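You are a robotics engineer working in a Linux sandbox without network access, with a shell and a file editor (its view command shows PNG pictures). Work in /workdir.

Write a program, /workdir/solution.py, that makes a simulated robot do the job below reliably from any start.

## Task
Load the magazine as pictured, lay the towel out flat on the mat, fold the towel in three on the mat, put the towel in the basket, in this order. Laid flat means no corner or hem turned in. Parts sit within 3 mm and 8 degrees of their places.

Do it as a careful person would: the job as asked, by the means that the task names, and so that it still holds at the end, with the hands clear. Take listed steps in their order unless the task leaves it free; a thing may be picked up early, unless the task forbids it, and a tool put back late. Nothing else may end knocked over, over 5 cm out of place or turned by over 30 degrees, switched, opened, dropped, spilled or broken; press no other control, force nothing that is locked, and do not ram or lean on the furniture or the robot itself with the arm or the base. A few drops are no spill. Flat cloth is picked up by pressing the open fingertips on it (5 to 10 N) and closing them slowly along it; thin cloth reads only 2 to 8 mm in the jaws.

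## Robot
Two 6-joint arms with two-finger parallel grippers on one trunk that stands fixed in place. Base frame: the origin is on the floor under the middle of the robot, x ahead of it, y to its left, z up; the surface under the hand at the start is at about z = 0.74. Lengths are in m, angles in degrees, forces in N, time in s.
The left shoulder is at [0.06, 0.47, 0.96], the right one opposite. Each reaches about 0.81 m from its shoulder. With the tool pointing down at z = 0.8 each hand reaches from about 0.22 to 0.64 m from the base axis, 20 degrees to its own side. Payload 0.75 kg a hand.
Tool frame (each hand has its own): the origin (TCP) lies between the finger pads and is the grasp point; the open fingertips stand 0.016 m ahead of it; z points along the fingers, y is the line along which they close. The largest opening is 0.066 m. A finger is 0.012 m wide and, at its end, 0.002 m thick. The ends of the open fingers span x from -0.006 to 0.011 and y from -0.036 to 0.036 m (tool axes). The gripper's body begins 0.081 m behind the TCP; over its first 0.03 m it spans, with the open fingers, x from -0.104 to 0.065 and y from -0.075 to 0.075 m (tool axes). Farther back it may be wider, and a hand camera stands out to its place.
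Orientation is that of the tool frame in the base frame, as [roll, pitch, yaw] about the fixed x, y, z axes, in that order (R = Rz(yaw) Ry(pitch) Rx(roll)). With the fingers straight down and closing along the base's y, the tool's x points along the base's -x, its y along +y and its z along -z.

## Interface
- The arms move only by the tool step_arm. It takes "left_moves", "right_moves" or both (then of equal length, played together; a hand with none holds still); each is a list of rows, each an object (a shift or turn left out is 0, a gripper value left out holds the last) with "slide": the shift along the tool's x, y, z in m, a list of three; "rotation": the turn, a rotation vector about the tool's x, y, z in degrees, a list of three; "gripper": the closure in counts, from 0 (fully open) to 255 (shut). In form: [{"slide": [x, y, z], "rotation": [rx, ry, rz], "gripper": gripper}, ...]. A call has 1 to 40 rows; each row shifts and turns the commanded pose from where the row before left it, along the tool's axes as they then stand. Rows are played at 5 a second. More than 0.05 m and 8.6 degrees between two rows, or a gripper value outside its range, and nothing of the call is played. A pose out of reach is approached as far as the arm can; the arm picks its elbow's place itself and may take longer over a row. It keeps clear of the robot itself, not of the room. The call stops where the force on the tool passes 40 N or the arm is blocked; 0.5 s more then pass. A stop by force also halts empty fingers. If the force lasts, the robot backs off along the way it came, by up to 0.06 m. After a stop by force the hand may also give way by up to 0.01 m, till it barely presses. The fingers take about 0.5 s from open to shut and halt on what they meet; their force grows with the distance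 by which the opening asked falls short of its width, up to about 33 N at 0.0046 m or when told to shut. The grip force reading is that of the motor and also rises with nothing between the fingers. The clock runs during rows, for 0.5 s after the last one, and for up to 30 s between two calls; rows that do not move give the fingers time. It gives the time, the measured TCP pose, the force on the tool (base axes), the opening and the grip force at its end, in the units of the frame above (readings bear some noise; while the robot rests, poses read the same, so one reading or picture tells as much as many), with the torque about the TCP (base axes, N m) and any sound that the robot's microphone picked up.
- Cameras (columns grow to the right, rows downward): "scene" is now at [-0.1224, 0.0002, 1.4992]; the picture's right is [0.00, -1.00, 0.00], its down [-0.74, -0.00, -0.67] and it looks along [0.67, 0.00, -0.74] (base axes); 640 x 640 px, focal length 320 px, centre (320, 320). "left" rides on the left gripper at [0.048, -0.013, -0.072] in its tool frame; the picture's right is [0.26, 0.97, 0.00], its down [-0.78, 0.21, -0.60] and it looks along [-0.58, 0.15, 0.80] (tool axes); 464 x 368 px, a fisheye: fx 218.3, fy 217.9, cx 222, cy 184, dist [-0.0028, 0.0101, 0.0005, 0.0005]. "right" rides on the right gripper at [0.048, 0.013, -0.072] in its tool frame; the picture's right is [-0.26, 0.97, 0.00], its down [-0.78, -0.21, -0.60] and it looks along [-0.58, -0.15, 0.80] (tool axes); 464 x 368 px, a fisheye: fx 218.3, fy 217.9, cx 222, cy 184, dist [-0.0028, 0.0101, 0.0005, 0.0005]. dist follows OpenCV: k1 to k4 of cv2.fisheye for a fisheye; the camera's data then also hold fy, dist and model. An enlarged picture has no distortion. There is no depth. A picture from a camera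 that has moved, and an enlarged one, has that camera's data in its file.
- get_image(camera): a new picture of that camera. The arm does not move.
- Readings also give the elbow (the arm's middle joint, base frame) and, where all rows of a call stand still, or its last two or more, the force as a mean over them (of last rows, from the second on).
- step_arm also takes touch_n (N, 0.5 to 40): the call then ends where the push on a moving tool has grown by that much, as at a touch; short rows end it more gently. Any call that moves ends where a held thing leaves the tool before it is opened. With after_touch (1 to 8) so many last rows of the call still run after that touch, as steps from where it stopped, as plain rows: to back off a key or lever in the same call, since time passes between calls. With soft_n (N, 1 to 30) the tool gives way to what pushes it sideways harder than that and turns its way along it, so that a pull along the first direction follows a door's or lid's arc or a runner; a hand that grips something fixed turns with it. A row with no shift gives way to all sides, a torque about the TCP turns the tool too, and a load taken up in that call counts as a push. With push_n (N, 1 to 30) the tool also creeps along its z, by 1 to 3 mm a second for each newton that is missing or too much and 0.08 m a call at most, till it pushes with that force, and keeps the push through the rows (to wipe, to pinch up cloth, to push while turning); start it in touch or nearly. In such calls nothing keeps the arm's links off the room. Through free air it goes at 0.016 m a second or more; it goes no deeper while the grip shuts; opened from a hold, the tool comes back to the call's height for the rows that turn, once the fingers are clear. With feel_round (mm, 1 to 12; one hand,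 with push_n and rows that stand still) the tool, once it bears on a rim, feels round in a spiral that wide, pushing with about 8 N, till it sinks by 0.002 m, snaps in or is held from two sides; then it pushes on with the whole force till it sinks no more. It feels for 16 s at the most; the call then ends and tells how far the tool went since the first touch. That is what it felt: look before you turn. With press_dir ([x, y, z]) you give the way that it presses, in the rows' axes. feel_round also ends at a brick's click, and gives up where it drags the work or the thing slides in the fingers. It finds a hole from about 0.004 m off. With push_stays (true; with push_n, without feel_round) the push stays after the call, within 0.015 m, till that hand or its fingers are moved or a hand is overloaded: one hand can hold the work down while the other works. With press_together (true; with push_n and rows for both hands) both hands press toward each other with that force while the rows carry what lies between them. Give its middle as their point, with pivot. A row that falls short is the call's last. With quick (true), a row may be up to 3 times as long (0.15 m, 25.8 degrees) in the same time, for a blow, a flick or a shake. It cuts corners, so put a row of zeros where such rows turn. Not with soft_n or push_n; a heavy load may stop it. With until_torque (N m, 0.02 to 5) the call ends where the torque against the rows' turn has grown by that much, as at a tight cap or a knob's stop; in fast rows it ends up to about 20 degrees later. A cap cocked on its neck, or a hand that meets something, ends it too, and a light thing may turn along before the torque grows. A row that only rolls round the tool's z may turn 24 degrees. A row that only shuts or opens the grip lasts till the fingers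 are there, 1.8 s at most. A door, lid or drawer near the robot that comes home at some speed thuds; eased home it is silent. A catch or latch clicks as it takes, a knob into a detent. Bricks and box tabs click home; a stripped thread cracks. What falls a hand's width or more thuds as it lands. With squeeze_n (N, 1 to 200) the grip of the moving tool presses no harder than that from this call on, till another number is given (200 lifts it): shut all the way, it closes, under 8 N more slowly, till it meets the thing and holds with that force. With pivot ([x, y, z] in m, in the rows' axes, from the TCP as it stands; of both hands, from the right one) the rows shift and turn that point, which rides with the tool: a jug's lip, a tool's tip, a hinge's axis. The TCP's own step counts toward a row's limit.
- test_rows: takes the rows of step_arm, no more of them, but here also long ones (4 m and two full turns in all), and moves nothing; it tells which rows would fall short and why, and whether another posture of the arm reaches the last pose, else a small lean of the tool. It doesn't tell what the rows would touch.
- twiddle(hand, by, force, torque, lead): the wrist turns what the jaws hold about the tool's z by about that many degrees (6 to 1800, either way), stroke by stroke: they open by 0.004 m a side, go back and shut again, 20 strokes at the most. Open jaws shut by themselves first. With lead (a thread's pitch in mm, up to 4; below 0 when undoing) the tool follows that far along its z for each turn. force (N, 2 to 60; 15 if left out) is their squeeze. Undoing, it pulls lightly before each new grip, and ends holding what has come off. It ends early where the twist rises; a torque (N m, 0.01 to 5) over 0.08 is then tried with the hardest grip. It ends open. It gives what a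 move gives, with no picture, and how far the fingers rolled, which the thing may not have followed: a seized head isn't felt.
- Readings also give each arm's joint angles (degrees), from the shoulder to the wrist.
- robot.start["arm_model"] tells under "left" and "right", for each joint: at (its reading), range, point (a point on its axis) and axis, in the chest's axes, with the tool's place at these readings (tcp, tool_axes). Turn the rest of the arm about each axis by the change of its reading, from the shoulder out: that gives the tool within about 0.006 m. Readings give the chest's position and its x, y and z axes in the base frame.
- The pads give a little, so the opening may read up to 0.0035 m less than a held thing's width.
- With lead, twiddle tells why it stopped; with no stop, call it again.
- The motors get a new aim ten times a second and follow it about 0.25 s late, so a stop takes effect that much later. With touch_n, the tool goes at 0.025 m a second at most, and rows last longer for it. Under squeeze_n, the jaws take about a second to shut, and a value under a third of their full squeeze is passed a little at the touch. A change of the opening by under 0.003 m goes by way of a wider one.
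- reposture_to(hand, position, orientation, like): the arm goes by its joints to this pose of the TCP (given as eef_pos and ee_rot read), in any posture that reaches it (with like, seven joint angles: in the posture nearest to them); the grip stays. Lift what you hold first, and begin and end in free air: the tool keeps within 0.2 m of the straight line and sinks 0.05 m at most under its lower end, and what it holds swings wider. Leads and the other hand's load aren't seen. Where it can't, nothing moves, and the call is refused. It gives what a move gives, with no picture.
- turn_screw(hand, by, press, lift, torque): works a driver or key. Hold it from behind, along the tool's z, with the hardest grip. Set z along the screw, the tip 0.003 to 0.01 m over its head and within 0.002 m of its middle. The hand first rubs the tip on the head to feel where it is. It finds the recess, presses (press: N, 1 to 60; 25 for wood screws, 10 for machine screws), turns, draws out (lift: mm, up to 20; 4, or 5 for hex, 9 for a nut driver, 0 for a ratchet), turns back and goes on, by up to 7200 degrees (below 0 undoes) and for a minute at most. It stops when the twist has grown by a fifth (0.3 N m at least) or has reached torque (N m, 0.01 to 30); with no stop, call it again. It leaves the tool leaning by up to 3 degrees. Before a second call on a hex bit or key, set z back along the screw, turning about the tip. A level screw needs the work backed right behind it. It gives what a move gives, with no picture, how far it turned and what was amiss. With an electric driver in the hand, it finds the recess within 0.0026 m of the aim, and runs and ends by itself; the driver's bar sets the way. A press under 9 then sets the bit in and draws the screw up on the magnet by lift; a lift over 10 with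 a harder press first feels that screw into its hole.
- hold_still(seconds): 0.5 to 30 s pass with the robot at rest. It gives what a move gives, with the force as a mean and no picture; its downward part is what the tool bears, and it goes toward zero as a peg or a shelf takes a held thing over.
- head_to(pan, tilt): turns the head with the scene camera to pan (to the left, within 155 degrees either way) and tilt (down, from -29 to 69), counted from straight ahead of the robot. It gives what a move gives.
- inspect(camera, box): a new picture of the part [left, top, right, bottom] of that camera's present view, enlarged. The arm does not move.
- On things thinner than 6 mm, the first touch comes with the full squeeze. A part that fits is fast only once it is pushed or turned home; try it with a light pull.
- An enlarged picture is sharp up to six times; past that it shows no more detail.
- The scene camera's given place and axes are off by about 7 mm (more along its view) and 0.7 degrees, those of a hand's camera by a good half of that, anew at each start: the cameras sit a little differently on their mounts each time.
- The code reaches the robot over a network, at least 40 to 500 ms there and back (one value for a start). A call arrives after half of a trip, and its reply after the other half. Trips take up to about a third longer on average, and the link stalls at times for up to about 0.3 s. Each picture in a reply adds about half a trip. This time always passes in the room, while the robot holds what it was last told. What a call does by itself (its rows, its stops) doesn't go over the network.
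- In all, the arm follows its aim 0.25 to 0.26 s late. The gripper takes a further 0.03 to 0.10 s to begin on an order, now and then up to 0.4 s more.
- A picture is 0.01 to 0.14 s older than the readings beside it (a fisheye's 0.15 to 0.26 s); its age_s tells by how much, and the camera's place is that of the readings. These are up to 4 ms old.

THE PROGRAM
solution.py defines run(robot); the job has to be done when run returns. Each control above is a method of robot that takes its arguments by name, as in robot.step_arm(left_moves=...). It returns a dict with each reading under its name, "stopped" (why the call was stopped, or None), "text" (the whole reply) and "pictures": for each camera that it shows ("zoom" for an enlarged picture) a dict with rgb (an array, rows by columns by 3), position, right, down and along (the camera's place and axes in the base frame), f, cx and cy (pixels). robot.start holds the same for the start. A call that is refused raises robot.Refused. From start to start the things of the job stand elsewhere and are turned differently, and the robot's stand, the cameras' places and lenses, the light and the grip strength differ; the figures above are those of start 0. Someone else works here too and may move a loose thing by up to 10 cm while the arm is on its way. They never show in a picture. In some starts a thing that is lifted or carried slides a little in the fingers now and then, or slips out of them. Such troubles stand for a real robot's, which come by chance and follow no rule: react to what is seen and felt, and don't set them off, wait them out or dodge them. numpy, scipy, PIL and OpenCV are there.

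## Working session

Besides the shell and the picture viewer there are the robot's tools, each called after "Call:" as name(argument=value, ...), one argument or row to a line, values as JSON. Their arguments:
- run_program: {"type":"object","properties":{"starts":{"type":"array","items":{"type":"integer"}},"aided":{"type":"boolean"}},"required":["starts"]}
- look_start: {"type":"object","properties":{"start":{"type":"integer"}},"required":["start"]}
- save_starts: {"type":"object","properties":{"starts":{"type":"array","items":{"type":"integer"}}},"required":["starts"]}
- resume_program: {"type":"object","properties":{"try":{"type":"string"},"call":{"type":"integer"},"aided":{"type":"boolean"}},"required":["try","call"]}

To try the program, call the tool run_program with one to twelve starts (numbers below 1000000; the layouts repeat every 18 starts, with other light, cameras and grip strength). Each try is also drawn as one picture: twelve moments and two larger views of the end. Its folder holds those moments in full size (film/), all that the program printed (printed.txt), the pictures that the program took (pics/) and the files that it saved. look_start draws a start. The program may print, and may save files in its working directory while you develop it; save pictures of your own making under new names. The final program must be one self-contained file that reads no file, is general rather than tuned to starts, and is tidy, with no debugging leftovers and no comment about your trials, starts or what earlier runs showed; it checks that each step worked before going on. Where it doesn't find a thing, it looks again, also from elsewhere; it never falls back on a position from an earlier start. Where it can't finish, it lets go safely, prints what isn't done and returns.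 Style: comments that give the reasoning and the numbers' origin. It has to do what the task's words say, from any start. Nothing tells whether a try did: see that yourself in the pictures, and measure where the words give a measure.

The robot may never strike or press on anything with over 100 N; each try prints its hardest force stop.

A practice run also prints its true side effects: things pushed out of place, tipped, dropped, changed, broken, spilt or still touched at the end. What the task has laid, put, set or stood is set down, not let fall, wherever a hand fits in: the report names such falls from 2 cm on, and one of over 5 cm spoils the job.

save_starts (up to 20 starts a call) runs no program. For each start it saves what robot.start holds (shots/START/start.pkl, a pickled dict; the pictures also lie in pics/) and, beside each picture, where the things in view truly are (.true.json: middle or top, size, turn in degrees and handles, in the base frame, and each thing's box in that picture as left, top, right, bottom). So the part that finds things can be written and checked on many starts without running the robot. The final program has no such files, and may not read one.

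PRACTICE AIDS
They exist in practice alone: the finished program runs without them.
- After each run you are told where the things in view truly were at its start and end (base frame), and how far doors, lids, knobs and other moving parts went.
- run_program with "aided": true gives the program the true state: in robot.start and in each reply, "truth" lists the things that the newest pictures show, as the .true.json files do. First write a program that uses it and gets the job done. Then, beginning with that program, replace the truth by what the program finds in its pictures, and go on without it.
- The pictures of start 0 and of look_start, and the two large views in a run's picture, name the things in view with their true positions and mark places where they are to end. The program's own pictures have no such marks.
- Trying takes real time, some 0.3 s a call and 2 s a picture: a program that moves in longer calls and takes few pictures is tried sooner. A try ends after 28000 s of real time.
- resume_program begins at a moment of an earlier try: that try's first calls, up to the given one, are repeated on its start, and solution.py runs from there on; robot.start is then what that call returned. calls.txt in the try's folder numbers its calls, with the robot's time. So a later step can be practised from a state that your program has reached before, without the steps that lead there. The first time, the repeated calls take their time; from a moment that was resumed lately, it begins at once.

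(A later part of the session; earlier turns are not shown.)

```bash
cd /workdir && cat src/g_hands.py && cat src/f_towel.py
```

```text
# ----------------------------------------------------------------------------
# Handling cloth
# ----------------------------------------------------------------------------

PINCH = 0.048                   # the opening that a pinch starts from; narrower ones may raise no pleat
ROCK = 3                        # degrees, more than the slope that may lie unknown under the fingers
CLOTH_THICKNESS = 0.0035        # how far over the ground the finger ends are reckoned when they bear on cloth
STACK_STEP = 0.002              # how much higher they stand on three layers than on the bare mat
SHOULDER_STIFFNESS = 300        # N m per rad, from the force readings against the depth of a command


def hand_points(p, R):
    return p + np.vstack([HAND_BODY, finger_points(0.03)[::3]]) @ R.T


def raised(pose, height):
    return pose[0] + height * UP, pose[1]


def tilted(R, towards, angle):
    """Tool axes with the fingers swung towards a level direction by so many degrees."""
    return turn(np.radians(angle) * np.cross(towards, UP)) @ R


class Grip:
    """A pinch at p with axes R. The inner finger stays in place, so that the rest of the towel
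    is not pulled, and the outer one gathers the cloth. `slope` lowers the outer finger by so
    many degrees. At the edge of a stack it runs on the mat, `step` lower than the inner one,
    and so takes all layers along."""

    def __init__(self, p, R, opening, inward, slope, step):
        self.p, self.R, self.opening, self.inward, self.slope, self.step = p, R, opening, inward, slope, step

    def pose(self, opening, rock=0):
        """The hand's pose when it has closed to an opening, or rocked onto its outer finger."""
        angle = self.slope + rock + np.degrees(self.step / max(opening, 0.014))     # a gathered stack is that thick
        inner = self.p + self.opening / 2 * self.inward + (self.step + opening * np.radians(max(rock, 0))) * UP
        opening = max(opening, 0.002)
        return inner - opening / 2 * tilted(self.inward, self.inward, angle), tilted(self.R, self.inward, angle)

    def heights(self, p, R):
        """How high the inner and the outer finger stand when the open hand is at a pose."""
        return p[2] + np.array([0.5, -0.5]) * self.opening * R[2, 1] * np.sign(R[:, 1] @ self.inward)

    def course(self):
        """The poses between which the hand moves."""
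        return [self.pose(self.opening, ROCK), self.pose(self.opening, -ROCK)] + self.poses(5 if self.step else 2)[1:]

    def poses(self, count):
        return [self.pose(opening) for opening in np.linspace(self.opening, 0, count)]


class Hands:
    """Pinching, carrying, laying and wiping cloth."""

    def __init__(self, rig, room):
        self.rig, self.room, self.mat = rig, room, room.mat
        self.left, self.right = self.arms = rig.arms
        self.grips = {}             # by the arms that hold cloth
        self.slack = {}             # how far each hand last stood over its aim in free air

    def other(self, arm):
        return self.right if arm is self.left else self.left

    def see(self):
        """The towel as the head sees it, with the empty hands away: first found, then enlarged."""
        for arm in self.arms:
            if arm not in self.grips:
                withdraw(self.rig, self.room, arm)
        rough = Cloth(self.rig.look(), self.mat.centre * [1, 0, 1] + [0, -0.1, 0], 0.65, 0.003)
        if rough.share < 0.1:       # three layers still cover a third
            raise Trouble("the towel is not in sight")
        low, high = rough.outline.min(0), rough.outline.max(0)
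        centre, half = (low + high) / 2, (high - low).max() / 2 + 0.03
        return Cloth(self.rig.look_over(centre, half), centre, half + 0.02)

    def check_unmoved(self, cloth):
        """Someone may have moved the towel while the hands were on their way."""
        plan = cloth.plan
        view = self.rig.look_over(cloth.centre, plan.size * plan.cell / 2)
        red = plan.draw(view, CLOTH_Z, redness(view.rgb)) > RED
        if np.sum(red & (cv2.dilate(cloth.mask, disc(6)) == 0)) * plan.cell ** 2 > 0.0004:
            raise Trouble("the towel has been moved")

    # --- poses ---

    def over(self, p, R, gap=0.0, opening=0.0):
        """The pose at which the lowest corner of the finger ends is `gap` over a layer of cloth at p."""
        ground = MAT_Z if self.mat.outside(p) < 0 else TABLE_Z
        lowest = 0.006 * abs(R[2, 0]) + (opening / 2 + 0.002) * abs(R[2, 1])
        return at_height(p, ground + CLOTH_THICKNESS + lowest + gap), R

    def reaching(self, arm, p, R):
        """A pose at p with axes R, leaned away from the shoulder as far as it takes to get there."""
        R = arm.leaned_out(p, R, int(100 - np.degrees(np.arccos(np.clip(-R[2, 2], -1, 1)))))
        if R is None:
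            raise OutOfReach("the %s arm cannot hold the towel there" % arm.name)
        return p, R

    def turned(self, arm, angle, p):
        """Upright axes for the way to p, with the hand turned by an angle or as far as its wrist goes."""
        here, R = arm.aim()
        old, new = heading(here - arm.shoulder), heading(p - arm.shoulder)
        return pointing(new + np.clip(wrap(yaw_of(R) - old) + old - new + angle, -145, 145))

    def stance(self, arm, plan, yaw, slack, lean, opening=0.0, beside=None):
        """Tool axes R with level jaws that let an arm work through the poses `plan(R)`, as near to
        `yaw` and `lean` as reach and room allow. The yaw may differ by `slack` degrees; with 90,
        any will do. `beside` holds the other hand's poses, if it is to move."""
        options = [(abs(tilt - lean) + abs(off) * (0.5 if slack == 90 else 1) + flip / 9, yaw + off + flip, tilt) for tilt in range(-12, 53, 4)
                   for off in range(-slack, slack + 1, 15) for flip in ((0, 180) if slack == 90 else (0,))]
        beside = np.vstack([hand_points(*pose) for pose in beside or [self.other(arm).aim()]])
        for _, turned, tilt in sorted(options):
            try:
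                poses = plan(pointing(turned, tilt))
                poses = [raised(poses[1], 0.05), raised(poses[0], 0.05)] + poses + [raised(poses[-1], 0.035)]
                # The wrist must keep one posture, as it turns wildly where it is nearly straight.
                # 1 cm of reach is kept for corrections.
                roll, bend = np.degrees([arm.solve(p + extra * unit(p - arm.shoulder), R)[3:5] for p, R in poses for extra in (0.01, -0.01)]).T
                if (np.abs(roll).max() < 85 and (bend * np.sign(bend[0])).min() > 10
                        and all(cdist(hand_points(*pose), beside).min() > 0.018 for pose in poses[2:-1])
                        and self.room.passable(arm, arm.solve(*poses[0]), poses, opening, margin=0.003)):
                    return pointing(turned, tilt)
            except OutOfReach:
                continue
        raise OutOfReach("the %s hand cannot get at the towel" % arm.name)

    # --- motions ---

    def move(self, *stages, **options):
        """Go through stages {arm: pose}, and make sure that what was held still is."""
        paths = {arm: [stage[arm] for stage in stages] for arm in stages[0]}
        try:
            reason = self.rig.move(paths, persist=True, **options)
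        except OutOfReach:          # a straight line would wind the wrist up
            reason = self.rig.move(paths, persist=True, **{**options, "swing": True})
        if reason:
            raise Trouble("a move was cut short (%s)" % reason)
        for arm in self.grips:
            if not self.holds(arm):
                raise Trouble("the towel slipped from the %s hand" % arm.name)

    def holds(self, arm):
        """Thin cloth reads 2 to 8 mm in the jaws, and empty jaws 0."""
        return arm.opening > 0.0008

    def hover(self, arm, pose, opening):
        travel(self.rig, self.room, arm, *raised(pose, 0.05), opening, TABLE_Z + 0.11)

    def rise(self, arms):
        """Go 4 cm up, leaning further where the reach ends."""
        self.move({arm: self.reaching(arm, *raised(arm.aim(), 0.04)) for arm in arms}, speed=0.08)

    def shortfall(self, arm, force):
        """How much deeper a hand must be sent to press with this force. The force readings are
        mostly friction, but a soft arm presses by staying behind its aim."""
        p, aim = arm.pose()[0], arm.aim()[0]
        return force * norm((aim - arm.shoulder)[:2]) ** 2 / SHOULDER_STIFFNESS + self.slack[arm] - (p - aim)[2]

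    def press(self, poses, force, opening=None, start=0.008):
        """Come down on the cloth from `start` over these poses, till each hand presses with this
        force. Returns how far over the poses the aims must lie for that."""
        heights = dict.fromkeys(poses, start)
        self.move({arm: raised(pose, start) for arm, pose in poses.items()}, speed=0.08, opening=opening, rest=1)
        self.slack = {arm: np.clip((arm.pose()[0] - arm.aim()[0])[2], -0.002, 0.002) for arm in poses}
        for _ in range(12):
            missing = {arm: self.shortfall(arm, force) for arm in poses}
            # 4 mm over the expected top, a hand that is behind has not necessarily met anything.
            going = [arm for arm in poses if missing[arm] > (0.0007 if heights[arm] < 0.004 else -0.002)]
            if not going:
                return {arm: heights[arm] - missing[arm] for arm in poses}
            for arm in going:
                heights[arm] -= np.clip(missing[arm] + 0.001, 0.002, 0.005)
            self.move({arm: raised(pose, heights[arm]) for arm, pose in poses.items()}, speed=0.03, rest=1)
        raise Trouble("the fingers met nothing")

    def grip_for(self, p, R, opening, inward, step=0.0):
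        inward = unit(at_height(R[:, 1], 0)) * np.sign(R[:, 1] @ inward)
        inner, outer = (self.over(p + sign * opening / 2 * inward, R)[0][2] for sign in (1, -1))
        return Grip(at_height(p, inner), R, opening, inward, np.degrees((inner - outer) / opening), step)

    def level(self, grips, force, start):
        """Press both finger ends of each hand on the cloth. If only the outer one bore, the cloth
        would slide away under the other; if only the inner one, it would stay flat. So the hand
        rocks from one onto the other, and notes how high each stands. Returns as `press` does."""
        heights = self.press({arm: grip.pose(grip.opening, ROCK) for arm, grip in grips.items()}, force,
                             max(grip.opening for grip in grips.values()), start)
        first = {arm: grip.heights(*arm.pose()) for arm, grip in grips.items()}
        self.move({arm: raised(grip.pose(grip.opening, -ROCK), heights[arm]) for arm, grip in grips.items()}, rows=3, rest=1)
        for arm, grip in grips.items():
            second = grip.heights(*arm.pose())
            # Midway between the two poses the inner finger was this much too high, and the outer one that much.
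            inner, outer = (first[arm] - second) * [0.5, -0.5]
            grip.slope += np.clip(np.degrees((outer - inner) / grip.opening), -ROCK, ROCK)
            heights[arm] -= np.clip(self.shortfall(arm, force), -0.003, 0.003)
        return heights

    def pinch(self, grips, force=7, start=0.008):
        """From over the cloth: press the finger ends on it, close them along it in 2 s, and lift 2 cm."""
        heights = self.level(grips, force, start)
        opening = max(grip.opening for grip in grips.values())

        def stage(share):
            return {arm: raised(grip.pose(grip.opening * share), heights[arm]) for arm, grip in grips.items()}

        self.move(stage(1), rows=2)
        # A stack lifts the fingers as it is gathered, so the hand eases off on the way.
        for shares in np.array_split(np.linspace(0.9, 0, 10), 3 if any(grip.step for grip in grips.values()) else 1):
            self.move(*map(stage, shares), opening=opening * shares[-1], rows=1, rest=2)
            for arm in grips:
                heights[arm] += max(-self.shortfall(arm, force) - 0.001, 0)
        self.move({arm: raised(grip.pose(0), max(heights[arm], 0) + 0.02) for arm, grip in grips.items()}, speed=0.06, rest=1)
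        self.grips.update({arm: grip for arm, grip in grips.items() if self.holds(arm)})
        return all(arm in self.grips for arm in grips)

    def corner_grip(self, corner, R, attempt=0):
        """The pinch with these axes that has the fingers just inside a corner, by its margins.
        Each new attempt takes more cloth."""
        opening = PINCH + 0.006 * attempt
        if abs(corner.angle - 90) < 25:
            p = corner.point + sum((abs(leg @ R[:, 1]) * opening / 2 + margin) * leg for leg, margin in zip(corner.legs, corner.margins))
        else:
            p = corner.point + (corner.margins[0] + opening / 2) * corner.inward
        return self.grip_for(p, R, opening, corner.inward)

    def corner_stance(self, arm, corner, slack, beside=None):
        """Axes that close along a corner's first leg, with the hand facing away from its shoulder."""
        outward = heading(corner.point - arm.shoulder)
        return self.stance(arm, lambda R: self.corner_grip(corner, R, 2).course() + self.corner_grip(corner, R).poses(2),
                           outward + wrap(heading(corner.legs[0]) + 90 - outward, 180), slack, 4, PINCH, beside)

    def take(self, arm, corner, R):
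        """Pinch a corner, as the hand's own camera sees it."""
        for attempt in range(3):
            grip = self.corner_grip(corner, R, attempt)
            self.hover(arm, grip.pose(grip.opening), MAX_OPENING)
            seen = Cloth(self.rig.close_up(arm, grip.p, 0.085), grip.p, 0.085)
            # A pinch that has failed may have pushed the corner along.
            near = [c.point for c in seen.corners
                    if norm(c.point - corner.point) < (0.055 if attempt else 0.025) and c.inward @ corner.inward > 0.7]
            if near and corner.pointed:
                corner.point = min(near, key=lambda point: norm(point - corner.point))
                grip = self.corner_grip(corner, R, attempt)
            if seen.depth(grip.p) < 0 or abs(seen.depth(corner.point)) > 0.025:
                raise Trouble("the towel's corner is not where it was")
            if self.pinch({arm: grip}):
                return
        raise Trouble("the %s hand got no hold of the towel" % arm.name)

    def take_anywhere(self, arm, cloth):
        """Pinch a heap that offers no corner, from a height that allows for many layers."""
        places = cloth.outline[::20] + 0.04 * unit(cloth.centre - cloth.outline[::20])
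        for p in sorted(places[cloth.depth(places) > 0.02], key=lambda p: norm(p - arm.shoulder)):
            def grip(R):
                return self.grip_for(p, R, 0.056, cloth.centre - p)

            try:
                R = self.stance(arm, lambda R: grip(R).course(), heading(p - arm.shoulder), 90, 4, 0.056)
            except OutOfReach:
                continue
            self.hover(arm, raised(grip(R).pose(0.056), 0.03), MAX_OPENING)
            if self.pinch({arm: grip(R)}, start=0.03):
                return grip(R).inward
            raise Trouble("the %s hand got no hold of the towel" % arm.name)
        raise OutOfReach("the towel is out of the %s hand's reach" % arm.name)

    def let_go(self, *arms):
        """Set the held cloth down, open the fingers and rise."""
        poses = {arm: [self.over(*arm.aim(), gap, 0.03) for gap in np.arange(0.005, 0.04, 0.004)] for arm in arms}
        self.move({arm: next((pose for pose in poses[arm] if self.room.clearance(*pose, 0.03) > 0.002), arm.aim()) for arm in arms}, speed=0.06)
        for arm in arms:
            del self.grips[arm]
        self.move({arm: arm.aim() for arm in arms}, opening=0.03, rest=2)
        self.rise(arms)

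    def give_up_hold(self):
        """After a mishap: lay down whatever is held, on the mat if it hangs free."""
        held, self.grips = [arm for arm in self.grips if self.holds(arm)], {}
        for arm in self.arms:
            if arm not in held:
                self.rig.grip(arm, 0.03, 2)
                withdraw(self.rig, self.room, arm)
        for arm in held:
            p, R = arm.aim()
            if p[2] > MAT_Z + 0.1:
                p, R = at_height(self.mat.point([-0.05, 0.1 * arm.side]), p[2]), self.turned(arm, 0, self.mat.centre)
                self.rig.go(arm, *self.reaching(arm, p, R), speed=0.12, swing=True, persist=True)
            lows = (self.reaching(arm, at_height(p, z), R) for z in np.arange(MAT_Z + 0.02, p[2], 0.02))
            low = next((pose for pose in lows if self.room.passable(arm, arm.goal, [pose], 0.03)), arm.aim())
            self.rig.go(arm, *low, speed=0.12, persist=True)
            self.rig.grip(arm, 0.03, 2)

    def recover(self, trouble):
        print("Trying again, as %s." % trouble)
        self.give_up_hold()

    def fingertips(self, ways, force):
        """Press a fingertip of each hand, shut, on the first point of its way along the cloth.
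        Returns a function that gives the stage at a share of the ways."""
        axes, beside = {}, None
        for arm in sorted(ways, key=lambda arm: -norm(ways[arm][-1] - arm.shoulder)):
            axes[arm] = self.stance(arm, lambda R: [self.over(p, R) for p in ways[arm]], heading(ways[arm][0] - arm.shoulder),
                                    90, 16, beside=beside or [parked(self.other(arm))])
            beside = [self.over(p, axes[arm]) for p in ways[arm]]
        # The hand that is nearest to the other's place goes first.
        for arm in sorted(ways, key=lambda arm: norm(arm.aim()[0] - ways[self.other(arm)][0])):
            self.hover(arm, self.over(ways[arm][0], axes[arm]), 0.0)
        heights = self.press({arm: self.over(ways[arm][0], axes[arm]) for arm in ways}, force)
        return lambda share: {arm: self.over(start + share * (end - start), axes[arm], heights[arm]) for arm, (start, end) in ways.items()}

    def tug(self, ways):
        """Slide a fingertip of each hand from start to end, taking the cloth along.
        Cloth that is pulled too hard keeps wrinkles, so this ends once the hands fall behind."""
        stage = self.fingertips(ways, 3)

        def behind():
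            return sum((arm.aim()[0] - arm.pose()[0]) @ unit(end - start) for arm, (start, end) in ways.items())

        first, longest = behind(), max(norm(end - start) for start, end in ways.values())
        for share in np.linspace(0, 1, int(np.ceil(longest / 0.006)) + 1)[1:]:
            self.move(stage(share), speed=0.03, rest=1)
            if behind() - first > 0.016:
                break
        self.rise(ways)


# ----------------------------------------------------------------------------
# Seeing the towel
# ----------------------------------------------------------------------------

TOWEL_SIDE = 0.296              # measured on the mat, laid flat
CLOTH_Z = MAT_Z + 0.002
TABLE_EDGE = 0.215              # from the mat's middle towards the robot
RED = 0.2                       # the towel's redness is about 0.5, that of all else near 0


def redness(rgb):
    r, g, b = np.moveaxis(blur(rgb, 0.7), -1, 0)
    return (r - np.maximum(g, b)) / (r + 25)


class Corner:
    """A point of the towel's outline: its angle, and the two legs with their straight lengths."""

    def __init__(self, outline, index):
        self.point, self.legs, self.lengths = outline[index], [], []
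        ahead = np.roll(outline, -index, 0)
        self.sides = ahead[:330], ahead[::-1][:330]
        for side in self.sides:
            # A line through the 25 mm next to the tip, extended as far as it stays within 2.5 mm.
            length = 29
            for _ in range(3):
                middle = side[4:length].mean(0)
                leg = np.linalg.svd(side[4:length] - middle, full_matrices=False)[2][0]
                leg *= np.sign(leg @ (side[length - 1] - side[0]))
                off = np.abs(np.cross(leg, side[4:] - middle)[:, 2]) > 0.0025
                straight = 4 + (off.argmax() if off.any() else len(off))
                length = max(straight, 29)
            self.legs.append(leg)
            self.lengths.append(straight * 0.001)
        self.angle = np.degrees(np.arccos(np.clip(self.legs[0] @ self.legs[1], -1, 1)))
        self.inward = unit(self.legs[0] + self.legs[1])
        # How far along each leg the fingers that take it keep from the tip: at least half their width and 3 mm.
        self.margins, self.pointed = (0.009, 0.009), True

    def led_by(self, way, margins=None):
        """This corner, with the leg first that runs more nearly along `way`."""
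        self.margins = margins or self.margins
        if self.legs[0] @ way < self.legs[1] @ way:
            self.legs, self.lengths = self.legs[::-1], self.lengths[::-1]
        return self

    def hem_point(self, way):
        """The hem that leaves this tip towards `way`, from 4 cm on, as if a corner were there.
        The very tip is often turned under, and says nothing of the hem's direction."""
        side, other = sorted(self.sides, key=lambda side: -side[70] @ way)
        along = unit(side[95] - side[40])
        across = np.cross(UP, along)
        self.margins = 0, 0.009
        return self.moved(side[40], [along, across * np.sign(across @ (other[70] - side[70]))])

    def moved(self, point, legs):
        """This corner as a right angle at a place where the outline has no tip."""
        self.point, self.legs, self.angle, self.inward, self.pointed = point, legs, 90, unit(sum(legs)), False
        return self


class Cloth:
    """The towel's outline on the table, as one picture shows it: a point every millimetre."""

    def __init__(self, view, centre, half, cell=0.001):
        self.plan = plan = Plan(centre, half, cell)
        self.top = plan.draw(view, CLOTH_Z)
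        red = cv2.morphologyEx((plan.draw(view, CLOTH_Z, redness(view.rgb)) > RED).astype(np.uint8), cv2.MORPH_OPEN, disc(1))
        found = outlines(red)
        self.share = cv2.contourArea(found[0]) * (plan.cell / TOWEL_SIDE) ** 2 if found else 0     # of the flat towel's area
        if self.share < 0.005:
            raise Trouble("the towel is not in sight")
        self.mask = cv2.fillPoly(np.zeros_like(red), found[:1], 1)
        self.centre = plan.points(np.argwhere(self.mask).mean(0)[::-1], CLOTH_Z)
        points = plan.points(ndimage.gaussian_filter1d(found[0].astype(float), 1.2, axis=0, mode="wrap"), CLOTH_Z)
        way = np.r_[0, np.cumsum(norm(np.diff(points, axis=0)))]
        self.outline = np.array([np.interp(np.arange(0, way[-1], 0.001), way, c) for c in points.T]).T
        # Corners are the sharpest outward bends, judged over 12 mm to either side.
        before, after = (unit(np.roll(self.outline, k, 0) - self.outline) for k in (12, -12))
        bend = np.sum(before * after, 1) - 2 * (self.depth(self.outline + 0.006 * unit(before + after)) < 0)
        peaks = (bend > np.cos(np.radians(140))) & (bend == ndimage.maximum_filter1d(bend, 25, mode="wrap"))
        seen = view.inside(view.project(self.outline), 6) & (np.abs(self.outline - centre)[:, :2].max(1) < half - 0.005)
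        self.corners = [Corner(self.outline, k) for k in np.flatnonzero(peaks & seen)]

    def depth(self, points):
        """How far points lie inside the outline; below 0 outside."""
        signed = ndimage.distance_transform_edt(self.mask) - ndimage.distance_transform_edt(1 - self.mask)
        return sample((signed * self.plan.cell).astype(np.float32), self.plan.cells(points))

    def unevenness(self, point, radius):
        """The spread of brightness on the cloth round a point. Flat cloth is evenly lit."""
        inner = cv2.erode(self.mask, disc(4)) > 0
        near = inner & (norm(self.plan.grid(CLOTH_Z) - at_height(point, CLOTH_Z)) < radius)
        return np.log(blur(self.top[..., 0], 1.5)[near] + 10).std() if near.sum() > 20 else 1.0

    def doubt(self, corner):
        """Low for a real corner: a right angle with straight legs and flat cloth inside."""
        return abs(corner.angle - 90) / 100 + 3 * self.unevenness(corner.point, 0.04) - 3 * min(*corner.lengths, 0.05)

    def box(self):
        """The smallest rectangle round the outline. Its first axis is the one that points ahead."""
        centre, size, yaw = cv2.minAreaRect((self.outline[:, :2] * 1000).astype(np.float32))
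        turns = int(round(yaw / 90))
        return Rectangle([centre[0] / 1000, centre[1] / 1000, MAT_Z], yaw - 90 * turns, np.roll(size, turns) / 1000)

    def tips(self):
        """The outline's four outermost points, as corners."""
        box = self.box()
        return [Corner(self.outline, k) for k in np.argmax(self.outline @ (box.corners() - box.centre).T, axis=0)]

    def lies_flat(self):
        """Whether all of the towel shows. A turned hem takes 3 % of the area for each centimetre;
        a turned corner hardly any, but it leaves a blunt tip and shortens a side."""
        tips = self.tips()
        points = np.array([tip.point for tip in tips])
        return (self.share > 0.955 and norm(points - np.roll(points, 1, 0)).min() > TOWEL_SIDE - 0.018
                and max(tip.angle for tip in tips) < 108)

    def farthest(self, measure):
        """The corner at the outline's greatest value of a measure."""
        index = int(np.argmax(measure(self.outline)))
        near = [corner for corner in self.corners if norm(corner.point - self.outline[index]) < 0.012]
        return near[0] if near else Corner(self.outline, index)
```

```bash
cd /workdir && cat src/a_geometry.py src/b_arm.py
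```

```text
import re

import cv2
import numpy as np
from scipy import ndimage
from scipy.optimize import least_squares
from scipy.spatial.distance import cdist
from scipy.spatial.transform import Rotation

# ----------------------------------------------------------------------------
# Geometry and cameras
# ----------------------------------------------------------------------------

TABLE_Z = 0.740                 # the task gives the working surface's height
MAT_Z = TABLE_Z + 0.004         # the mat is a 4 mm sheet ...
MAT_SIDE = 0.36                 # ... and square, which makes it the calibration target
UP = np.array([0.0, 0.0, 1.0])
DOWN = np.diag([-1.0, 1.0, -1.0])   # fingers straight down, closing along the base's y


class Trouble(Exception):
    """A step could not be done or did not work."""


class OutOfReach(Trouble):
    """The arm has no posture for a pose."""


def norm(v, axis=-1):
    return np.linalg.norm(v, axis=axis)


def unit(v):
    v = np.asarray(v, float)
    return v / np.maximum(norm(v), 1e-12)[..., None]


def at_height(p, z):
    return np.array([p[0], p[1], z])


def heading(v):
    """Direction of a vector on the table, in degrees."""
    return np.degrees(np.arctan2(v[1], v[0]))


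def direction(angle):
    return np.array([np.cos(np.radians(angle)), np.sin(np.radians(angle)), 0.0])


def wrap(angle, period=360):
    return (angle + period / 2) % period - period / 2


def turn(vector):
    """Rotation matrix of a rotation vector in radians."""
    return cv2.Rodrigues(np.asarray(vector, float))[0]


def turn_vector(R):
    return Rotation.from_matrix(R).as_rotvec()


def rot_y(a):
    c, s = np.cos(a), np.sin(a)
    return np.array([[c, 0, s], [0, 1, 0], [-s, 0, c]])


def rot_z(a):
    c, s = np.cos(a), np.sin(a)
    return np.array([[c, -s, 0], [s, c, 0], [0, 0, 1]])


def pointing(yaw, lean=0.0):
    """Tool axes with level jaws: the hand's camera looks towards `yaw`, and the
    fingers lean from straight down towards that side by `lean` (degrees)."""
    return rot_z(np.radians(yaw)) @ rot_y(np.radians(-lean)) @ DOWN


def yaw_of(R):
    """The yaw that tool axes have when their fingers are swung straight down."""
    return heading(R[:, 1] - R[2, 1] / (R[2, 2] - 1) * R[:, 2]) - 90


def sample(image, pixels):
    """Bilinear samples of an image at any array of (column, row); 0 outside."""
    flat = pixels.reshape(-1, 2).astype(np.float32)
    count = len(flat)
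    grid = np.vstack([flat, np.zeros((1024 - count % 1024, 2), np.float32)]).reshape(-1, 1024, 2)
    out = cv2.remap(image, grid, None, cv2.INTER_LINEAR)
    return out.reshape(-1, *image.shape[2:])[:count].reshape(pixels.shape[:-1] + image.shape[2:])


def blur(image, sigma):
    return cv2.GaussianBlur(image.astype(np.float32), (0, 0), sigma)


def disc(radius):
    return cv2.getStructuringElement(cv2.MORPH_ELLIPSE, (2 * radius + 1, 2 * radius + 1))


def outlines(mask):
    found = cv2.findContours(mask.astype(np.uint8), cv2.RETR_EXTERNAL, cv2.CHAIN_APPROX_NONE)[0]
    return [c[:, 0] for c in sorted(found, key=cv2.contourArea, reverse=True)]


def robust(residuals):
    """Residuals whose squares sum to the Cauchy loss, so that outliers count little."""
    return np.sign(residuals) * np.sqrt(np.log1p(residuals ** 2))


class View:
    """A picture with its camera: place p, axes R (columns: right, down, along) and lens."""

    def __init__(self, picture):
        self.rgb = np.asarray(picture["rgb"], np.uint8)
        self.p = np.array(picture["position"], float)
        u, _, vt = np.linalg.svd(np.array([picture[k] for k in ("right", "down", "along")], float).T)
        self.R = u @ vt
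        self.f = np.array([picture["f"], picture.get("fy", picture["f"])], float)
        # The given centre counts from the picture's corner, arrays from the first pixel's middle.
        self.c = np.array([picture["cx"], picture["cy"]], float) - 0.5
        self.dist = picture["dist"] if picture.get("model") == "fisheye" else None

    def _stretch(self, angle):
        k, s = self.dist, angle * angle
        return 1 + s * (k[0] + s * (k[1] + s * (k[2] + s * k[3])))

    def project(self, points):
        q = (np.asarray(points, float) - self.p) @ self.R
        if self.dist is None:
            return self.c + self.f * q[..., :2] / np.maximum(q[..., 2:], 1e-4)
        r = np.maximum(norm(q[..., :2]), 1e-9)
        angle = np.arctan2(r, q[..., 2])
        return self.c + self.f * q[..., :2] * (angle * self._stretch(angle) / r)[..., None]

    def bearings(self, pixels):
        """Unit rays through pixels, in the camera's own axes."""
        m = (np.asarray(pixels, float) - self.c) / self.f
        if self.dist is None:
            return unit(np.concatenate([m, np.ones_like(m[..., :1])], -1))
        r = np.maximum(norm(m), 1e-9)
        angle = r
        for _ in range(6):
            angle = r / self._stretch(angle)
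        return np.concatenate([m * (np.sin(angle) / r)[..., None], np.cos(angle)[..., None]], -1)

    def rays(self, pixels):
        return self.bearings(pixels) @ self.R.T

    def on_plane(self, pixels, z):
        """Where the rays through pixels meet the level plane at height z."""
        d = self.rays(pixels)
        return self.p + d * ((z - self.p[2]) / d[..., 2])[..., None]

    def inside(self, pixels, margin=0):
        size = np.array(self.rgb.shape[1::-1])
        return np.all((pixels >= margin) & (pixels <= size - 1 - margin), axis=-1)


class Plan:
    """A square grid on a level plane, for redrawing a picture as seen from above."""

    def __init__(self, centre, half, cell):
        self.cell = cell
        self.size = int(round(2 * half / cell)) + 1
        self.origin = np.array([centre[0] - half, centre[1] - half])

    def points(self, cells, z):
        cells = np.asarray(cells, float)
        return np.concatenate([self.origin + cells * self.cell, np.full_like(cells[..., :1], z)], -1)

    def cells(self, points):
        return (np.asarray(points, float)[..., :2] - self.origin) / self.cell

    def grid(self, z):
        return self.points(np.dstack(np.meshgrid(np.arange(self.size), np.arange(self.size))), z)

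    def draw(self, view, z, image=None):
        pixels = view.project(self.grid(z)).astype(np.float32)
        return cv2.remap(view.rgb if image is None else image, pixels, None, cv2.INTER_LINEAR)


class Rectangle:
    """A level rectangle: its middle, the heading of its first side and both side lengths."""

    def __init__(self, centre, yaw, size):
        self.centre, self.yaw, self.size = np.array(centre, float), yaw, np.array(size, float)
        self.axes = np.array([direction(yaw), direction(yaw + 90)])

    def point(self, local):
        return self.centre + np.asarray(local, float) @ self.axes

    def local(self, points):
        return (np.asarray(points, float) - self.centre) @ self.axes.T

    def corners(self):
        return self.point(np.array([[1, 1], [1, -1], [-1, -1], [-1, 1]]) * self.size / 2)

    def outside(self, points):
        """How far points lie outside the rectangle; below 0 inside."""
        return np.max(np.abs(self.local(points)) - self.size / 2, axis=-1)


# ----------------------------------------------------------------------------
# The arms
# ----------------------------------------------------------------------------

# All poses below are those of the point between the finger ends. In the tool's axes the
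# ends stand 0.016 ahead of the TCP and span x from -0.006 to 0.011 (robot's data).
FINGER_END = np.array([0.0025, 0.0, 0.016])
CAMERA_MOUNT = np.array([0.0483, -0.0128, -0.0724])     # the left hand's; the right's is mirrored
MAX_OPENING = 0.066
ROW_TIME = 0.2


class Arm:
    """Kinematics of one arm, and the errors that lie between its readings and its true pose.

    Joint angles are in radians and signed alike for both arms, so that the tool's axes are
    Rz(a0) Ry(a1 + a2) Rz(a3) Ry(a4) Rz(a5).
    """

    def __init__(self, name, start):
        model = start["arm_model"][name]
        used = [0, 1, 3, 4, 5, 6]           # the model's third joint is a fixed dummy
        self.name, self.side = name, 1 if name == "left" else -1
        self.signs = np.array([-self.side, 1, 1, -self.side, 1, -self.side])
        self.limits = np.sort(np.radians(np.array(model["range"])[used]) * self.signs[:, None], axis=1)
        shoulder, elbow, wrist = (np.array(model["point"][j]) for j in (1, 3, 5))
        self.shoulder = shoulder + start["chest position"]
        self.upper, self.fore = norm(elbow - shoulder), norm(wrist - elbow)
        self.hand = norm(np.array(model["tcp"]) - wrist)
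        # The upper arm is cranked: it leans further than the shoulder's angle says.
        forward = direction(self.signs[0] * model["at"][0])
        self.crank = (np.arctan2((elbow - shoulder) @ forward, (elbow - shoulder)[2])
                      - np.radians(model["at"][1]))
        # Stay 12 degrees short of the stretched elbow, where small errors have no answer.
        self.limits[2, 0] = self.crank + np.radians(12)
        self.offsets = np.zeros(6)          # true minus read joint angles
        self.shift = np.zeros(3)            # the shoulder's error in the mat's frame
        self.mount = np.zeros(6)            # the camera's error on its mount (shift, turn)
        # The TCP's reading is about a millimetre off the place that is given for the camera
        # on its mount; it is brought into line with that.
        self.bias, self.camera = np.zeros(3), View(start["pictures"][name])
        self.read(start)
        self.bias = self.tcp[0] + self.tcp[1] @ (CAMERA_MOUNT * [1, self.side, 1]) - self.camera.p
        self.read(start)
        # From here on this is the camera in the tool's axes.
        self.camera.p, self.camera.R = CAMERA_MOUNT * [1, self.side, 1] - FINGER_END, self.tcp[1].T @ self.camera.R
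        self.command = self.chain(self.joints)[:2]      # the pose that the rows build on
        self.goal = self.joints + self.offsets          # the true joints last aimed for
        self.drift = np.zeros(6)            # the way each joint last moved, -1 to 1
        self.trim = np.zeros(6)             # what fine positioning has added to the command

    def read(self, reply):
        coarse = np.radians(np.delete(reply[self.name + "_joint angles"], 2)) * self.signs
        R = Rotation.from_euler("xyz", reply[self.name + "_ee_rot"], degrees=True).as_matrix()
        self.tcp = reply[self.name + "_eef_pos"] - self.bias, R
        # The pose is read more finely than the joints: one least-squares step carries that over.
        p, R_coarse, axes, points = self.chain(coarse)
        jacobian = np.vstack([np.cross(axes, p - points).T / 1e-4, axes.T / 1e-3, np.eye(6) / 1e-3])
        error = np.r_[(self.tcp[0] - p) / 1e-4, turn_vector(R @ R_coarse.T) / 1e-3, np.zeros(6)]
        self.joints = coarse + np.linalg.lstsq(jacobian, error, rcond=None)[0]
        self.opening = reply[self.name + "_grip_width"]
        self.force = np.array(reply[self.name + "_contact_force"], float)

    def chain(self, a):
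        """TCP, tool axes, and each joint's axis with a point on it."""
        waist = rot_z(a[0])
        fore = waist @ rot_y(a[1] + a[2])
        rolled = fore @ rot_z(a[3])
        R = rolled @ rot_y(a[4]) @ rot_z(a[5])
        elbow = self.shoulder + self.upper * (waist @ rot_y(a[1] + self.crank))[:, 2]
        wrist = elbow + self.fore * fore[:, 2]
        axes = np.array([UP, waist[:, 1], waist[:, 1], fore[:, 2], rolled[:, 1], R[:, 2]])
        points = np.array([self.shoulder, self.shoulder, elbow, wrist, wrist, wrist])
        return wrist + self.hand * R[:, 2], R, axes, points

    def pose_of(self, true_joints):
        p, R = self.chain(true_joints)[:2]
        return p + self.shift + R @ FINGER_END, R

    def pose(self):
        """Where the finger ends truly are."""
        return self.pose_of(self.joints + self.offsets)

    def aim(self):
        """Where the finger ends were last sent."""
        return self.pose_of(self.goal)

    def solve(self, p, R, near=None):
        """True joints for a pose. The wrist's posture is the one nearest to `near`;
        without it, the one with the forearm rolled least."""
        reach = np.asarray(p, float) - R @ FINGER_END - self.hand * R[:, 2] - self.shift - self.shoulder
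        cosine = (reach @ reach - self.upper ** 2 - self.fore ** 2) / (2 * self.upper * self.fore)
        if abs(cosine) >= 1:
            raise OutOfReach("the %s arm is too short" % self.name)
        bend = np.arccos(cosine)
        lean = (np.arctan2(norm(reach[:2]), reach[2])
                - np.arctan2(self.fore * np.sin(bend), self.upper + self.fore * cosine))
        waist = np.arctan2(reach[1], reach[0])
        W = (rot_z(waist) @ rot_y(lean + bend)).T @ R
        a = np.array([waist, lean - self.crank, bend + self.crank, np.arctan2(W[1, 2], W[0, 2]),
                      np.arccos(np.clip(W[2, 2], -1, 1)), np.arctan2(W[2, 1], -W[2, 0])])
        both = a, wrap(a * [1, 1, 1, 1, -1, 1] + [0, 0, 0, np.pi, 0, np.pi], 2 * np.pi)
        if near is None:
            a = min(both, key=lambda b: abs(b[3]))
        else:
            a = min((near + wrap(b - near, 2 * np.pi) for b in both), key=lambda b: norm(b - near))
        # A few degrees are kept free for the friction allowance; the shoulder sags towards its end.
        margin = np.radians([4, 1, 0, 4, 4, 4])
        if np.any(a - self.offsets < self.limits[:, 0] + margin) or np.any(a - self.offsets > self.limits[:, 1] - margin):
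            raise OutOfReach("a joint of the %s arm is at its end" % self.name)
        return a

    def reaches(self, p, R):
        try:
            self.solve(p, R)
        except OutOfReach:
            return False
        return True

    def leaned_out(self, p, R, most=50):
        """R with the fingers leaned away from the shoulder just enough to reach p, or None.
        1 cm of reach is kept in hand for corrections."""
        outward = unit(at_height(p - self.shoulder, 0))
        for lean in range(0, most + 1, 2):
            leaned = turn(np.radians(lean) * np.cross(outward, UP)) @ R
            if self.reaches(p + 0.01 * outward, leaned):
                return leaned
        return None

    def lag(self, a, drift):
        """Command minus resting angle for joints that have moved the way `drift` says.

        A joint sags under the weight beyond it (link masses estimated from the arm's size) and
        sticks within a band that grows with that load. The degrees below are a linear fit of
        the resting errors to that torque and the direction of approach.
        """
        p, R, axes, points = self.chain(a)
        weights = [(0.8, (points[1] + points[2]) / 2), (0.7, (points[2] + points[3]) / 2), (0.9, p - 0.13 * R[:, 2])]
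        load = np.array([sum(9.81 * mass * (axes[j] @ np.cross(points[j] - centre, UP))
                             for mass, centre in weights[min(max(j, 1), 3) - 1:]) for j in range(6)])
        middle = np.array([0, -0.09, -0.34, 0, 0.05, 0]) - [0, 0.183, 0, 2.0, 0.7, 0] * load
        band = np.array([0.15, 0.5, 0.37, 0.05, 0.17, 0.15]) + [0, 0.085, 0, 0, 0, 0] * np.abs(load)
        return np.radians(middle + drift * band)

    def command_for(self, true_joints, drift):
        """The TCP command that brings the arm to rest at these joints."""
        a = true_joints - self.offsets + self.lag(true_joints, drift) + self.trim
        a[2] = max(a[2], self.crank + np.radians(9))
        return self.chain(a)[:2]

    def place_camera(self, p, R, joints, errors=None):
        """A hand camera's true place and axes from those that were read at `joints`."""
        offsets, shift, mount = errors or (self.offsets, self.shift, self.mount)
        (p0, R0), (p1, R1) = self.chain(joints)[:2], self.chain(joints + offsets)[:2]
        change = R1 @ R0.T
        return p1 + shift + change @ (p + R @ mount[:3] - p0), change @ R @ turn(mount[3:])


def rows_between(start, end, count, opening):
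    """`count` equal rows that carry the commanded pose from `start` to `end`."""
    (p0, R), (p1, R1) = start, end
    spin = turn_vector(R.T @ R1) / count
    grip = {} if opening is None else {"gripper": int(np.clip(round(255 * (1 - opening / MAX_OPENING)), 0, 255))}
    rows = []
    for _ in range(count):
        # Rounded, so that a row which is meant to stand still does.
        rows.append({"slide": (R.T @ (p1 - p0) / count).round(7).tolist(), "rotation": np.degrees(spin).round(5).tolist(), **grip})
        R = R @ turn(spin)
    return rows


class Rig:
    """The robot, moved and seen in true coordinates."""

    def __init__(self, robot):
        self.robot = robot
        self.left, self.right = Arm("left", robot.start), Arm("right", robot.start)
        self.arms = (self.left, self.right)
        self.scene = None                   # the latest whole picture of the head's camera
        self.head_fix = np.zeros(3), np.eye(3)
        self.reply = robot.start

    def take(self, reply):
        self.reply = reply
        for arm in self.arms:
            arm.read(reply)
        return reply

    # --- motion ---

    def anchor(self, arm, joints=None):
        """Make the commanded pose known again, by sending the arm to where it is, or to true joints."""
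        joints, arm.trim = arm.joints + arm.offsets if joints is None else joints, np.zeros(6)
        p, R = arm.command_for(joints, np.zeros(6))
        self.take(self.robot.reposture_to(
            hand=arm.name, position=p.tolist(),
            orientation=Rotation.from_matrix(R).as_euler("xyz", degrees=True).tolist(),
            like=np.insert(np.degrees((joints - arm.offsets) * arm.signs), 2, 0).tolist()))
        arm.command, arm.goal, arm.drift = (p, R), joints, np.zeros(6)

    def leg(self, arm, start, end, count, swing):
        """True joints along one leg: a straight line, or with `swing` even turns of the joints.
        A swing's end may name, third, the joints whose posture it is to have."""
        shares = np.arange(1, count + 1) / count
        if swing:
            return [start + share * (arm.solve(*end) - start) for share in shares]
        p0, R0 = arm.pose_of(start)
        spin = turn_vector(R0.T @ end[1])
        path = [start]
        for share in shares:
            path.append(arm.solve(p0 + share * (end[0] - p0), R0 @ turn(share * spin), path[-1]))
        return path[1:]

    def move(self, paths, speed=0.2, swing=False, opening=None, rows=0, rest=0, persist=False):
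        """Take arms through their waypoints (p, R) in step; returns why it stopped, or None.

        `opening` is set at the start, or evenly along the way if each leg is to last at least
        `rows`. `rest` rows stand still at the end.
        """
        tracks = {arm: [arm.goal] for arm in paths}
        for index in range(len(next(iter(paths.values())))):
            ends = {arm: path[index] for arm, path in paths.items()}
            count = max(rows, 1)
            for arm, end in ends.items():
                start = tracks[arm][-1]
                sweep = np.abs(self.leg(arm, start, end, 1 if swing else 6, swing)[-1] - start).max()
                # 7 degrees a row keep every joint within its speed.
                count = max(count, norm(end[0] - arm.pose_of(start)[0]) / (speed * ROW_TIME), np.degrees(sweep) / 7)
            for arm, end in ends.items():
                tracks[arm] += self.leg(arm, tracks[arm][-1], end, int(np.ceil(count)), swing)
        for arm, track in tracks.items():
            if np.abs(track[-1] - track[0]).max() > np.radians(8):
                arm.trim = np.zeros(6)      # it holds only near the place where it was found
        last = len(track) - 1

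        def opened(arm, k):
            if opening is None or k > (last if rows else 1):
                return None
            return arm.opening + (opening - arm.opening) * k / last if rows else opening

        return self.play([{arm: (track[min(k, last)], opened(arm, k)) for arm, track in tracks.items()}
                          for k in range(1, last + rest + 1)], persist)

    def go(self, arm, p, R=None, **options):
        return self.move({arm: [(np.asarray(p, float), arm.aim()[1] if R is None else R)]}, **options)

    def grip(self, arm, opening, rest):
        return self.play([{arm: (arm.goal, opening)}] + [{arm: (arm.goal, None)}] * rest)

    def play(self, steps, persist=False):
        """Turn steps {arm: (true joints, opening)} into rows, with an allowance for each joint's
        friction, and play them. The robot stops whenever something slips from between the
        fingers; with `persist`, as for cloth, the rest is played all the same."""
        arms, lines = list(steps[0]), []
        now = {arm: (arm.command, arm.goal, arm.drift) for arm in arms}
        for index, step in enumerate(steps):
            following, parts = {}, 1
            for arm, (joints, _) in step.items():
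                command, goal, drift = now[arm]
                # A joint counts as having turned round after a quarter of a degree.
                drift = np.clip(drift + np.degrees(joints - goal) / 0.125, -1, 1)
                target = arm.command_for(joints, drift)
                following[arm] = target, joints, drift
                parts = max(parts, norm(target[0] - command[0]) / 0.049,
                            np.degrees(norm(turn_vector(command[1].T @ target[1]))) / 8.4)
            rows = [rows_between(now[arm][0], following[arm][0], int(np.ceil(parts)), step[arm][1]) for arm in arms]
            lines += [(index, line) for line in zip(*rows)]
            now = following
        size = int(np.ceil(len(lines) / np.ceil(len(lines) / 40)))
        for first in range(0, len(lines), size):
            call = lines[first:first + size]
            reply = self.take(self.robot.step_arm(**{arm.name + "_moves": [line[k] for _, line in call] for k, arm in enumerate(arms)}))
            reason = reply["stopped"] or next((text for key, text in reply.items() if "short" in key), None)
            if reason:
                for arm in arms:
                    self.anchor(arm)
                slip = re.search(r"row (\d+).*left the tool", reason)
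                if persist and slip:
                    index = call[min(int(slip[1]), len(call)) - 1][0]
                    return self.play(steps[index + 1:] or steps[-1:], persist)
                return reason
        for arm in arms:
            arm.command, arm.goal, arm.drift = now[arm]
            # Past a straight wrist the robot may have chosen another posture.
            if np.abs(arm.joints + arm.offsets - arm.goal).max() > np.radians(15):
                log('POSTURE',arm.name,np.degrees(arm.goal).round(),np.degrees(arm.joints).round())
                arm.goal = arm.joints + arm.offsets
        return None

    def correct(self, arm):
        """Add what each joint still lacks to its command; good while they go on the same way."""
        arm.trim += np.clip(arm.goal - arm.offsets - arm.joints, -0.01, 0.01)

    # --- pictures ---

    def _correct(self, view, arm):
        if arm is None:
            view.p, view.R = view.p + self.head_fix[0], self.head_fix[1] @ view.R
        else:
            view.raw = view.p, view.R, arm.joints
            view.p, view.R = arm.place_camera(*view.raw)
        return view

    def look(self, arm=None):
        """A whole picture from a hand's camera, or without an arm from the head's."""
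        name = arm.name if arm else "scene"
        view = self._correct(View(self.robot.get_image(camera=name)["pictures"][name]), arm)
        if arm is None:
            self.scene = view
        return view

    def enlarge(self, box, arm=None):
        reply = self.robot.inspect(camera=arm.name if arm else "scene", box=[int(round(b)) for b in box])
        return self._correct(View(reply["pictures"]["zoom"]), arm)

    def look_at(self, points):
        """The head's enlarged picture of the smallest square that shows all these points."""
        pixels = self.scene.project(points)
        low, high = pixels.min(0), pixels.max(0)
        width = self.scene.rgb.shape[1]
        half = min((high - low).max() / 2, width / 2)
        centre = np.clip((low + high) / 2, half, width - half)
        return self.enlarge([*(centre - half), *(centre + half)])

    def look_over(self, centre, half):
        """The head's enlarged picture of a level square."""
        return self.look_at(Rectangle(centre, 0, [2 * half, 2 * half]).corners())

    def close_up(self, arm, point, radius):
        """A hand's enlarged picture of the space around a point."""
        p, R = arm.pose()
        point = R.T @ (point - p)
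        half = min(arm.camera.f[0] * radius / norm(point - arm.camera.p), 150)
        centre = np.clip(arm.camera.project(point), half, np.array(arm.camera.rgb.shape[1::-1]) - half)
        return self.enlarge([*(centre - half), *(centre + half)], arm)
```

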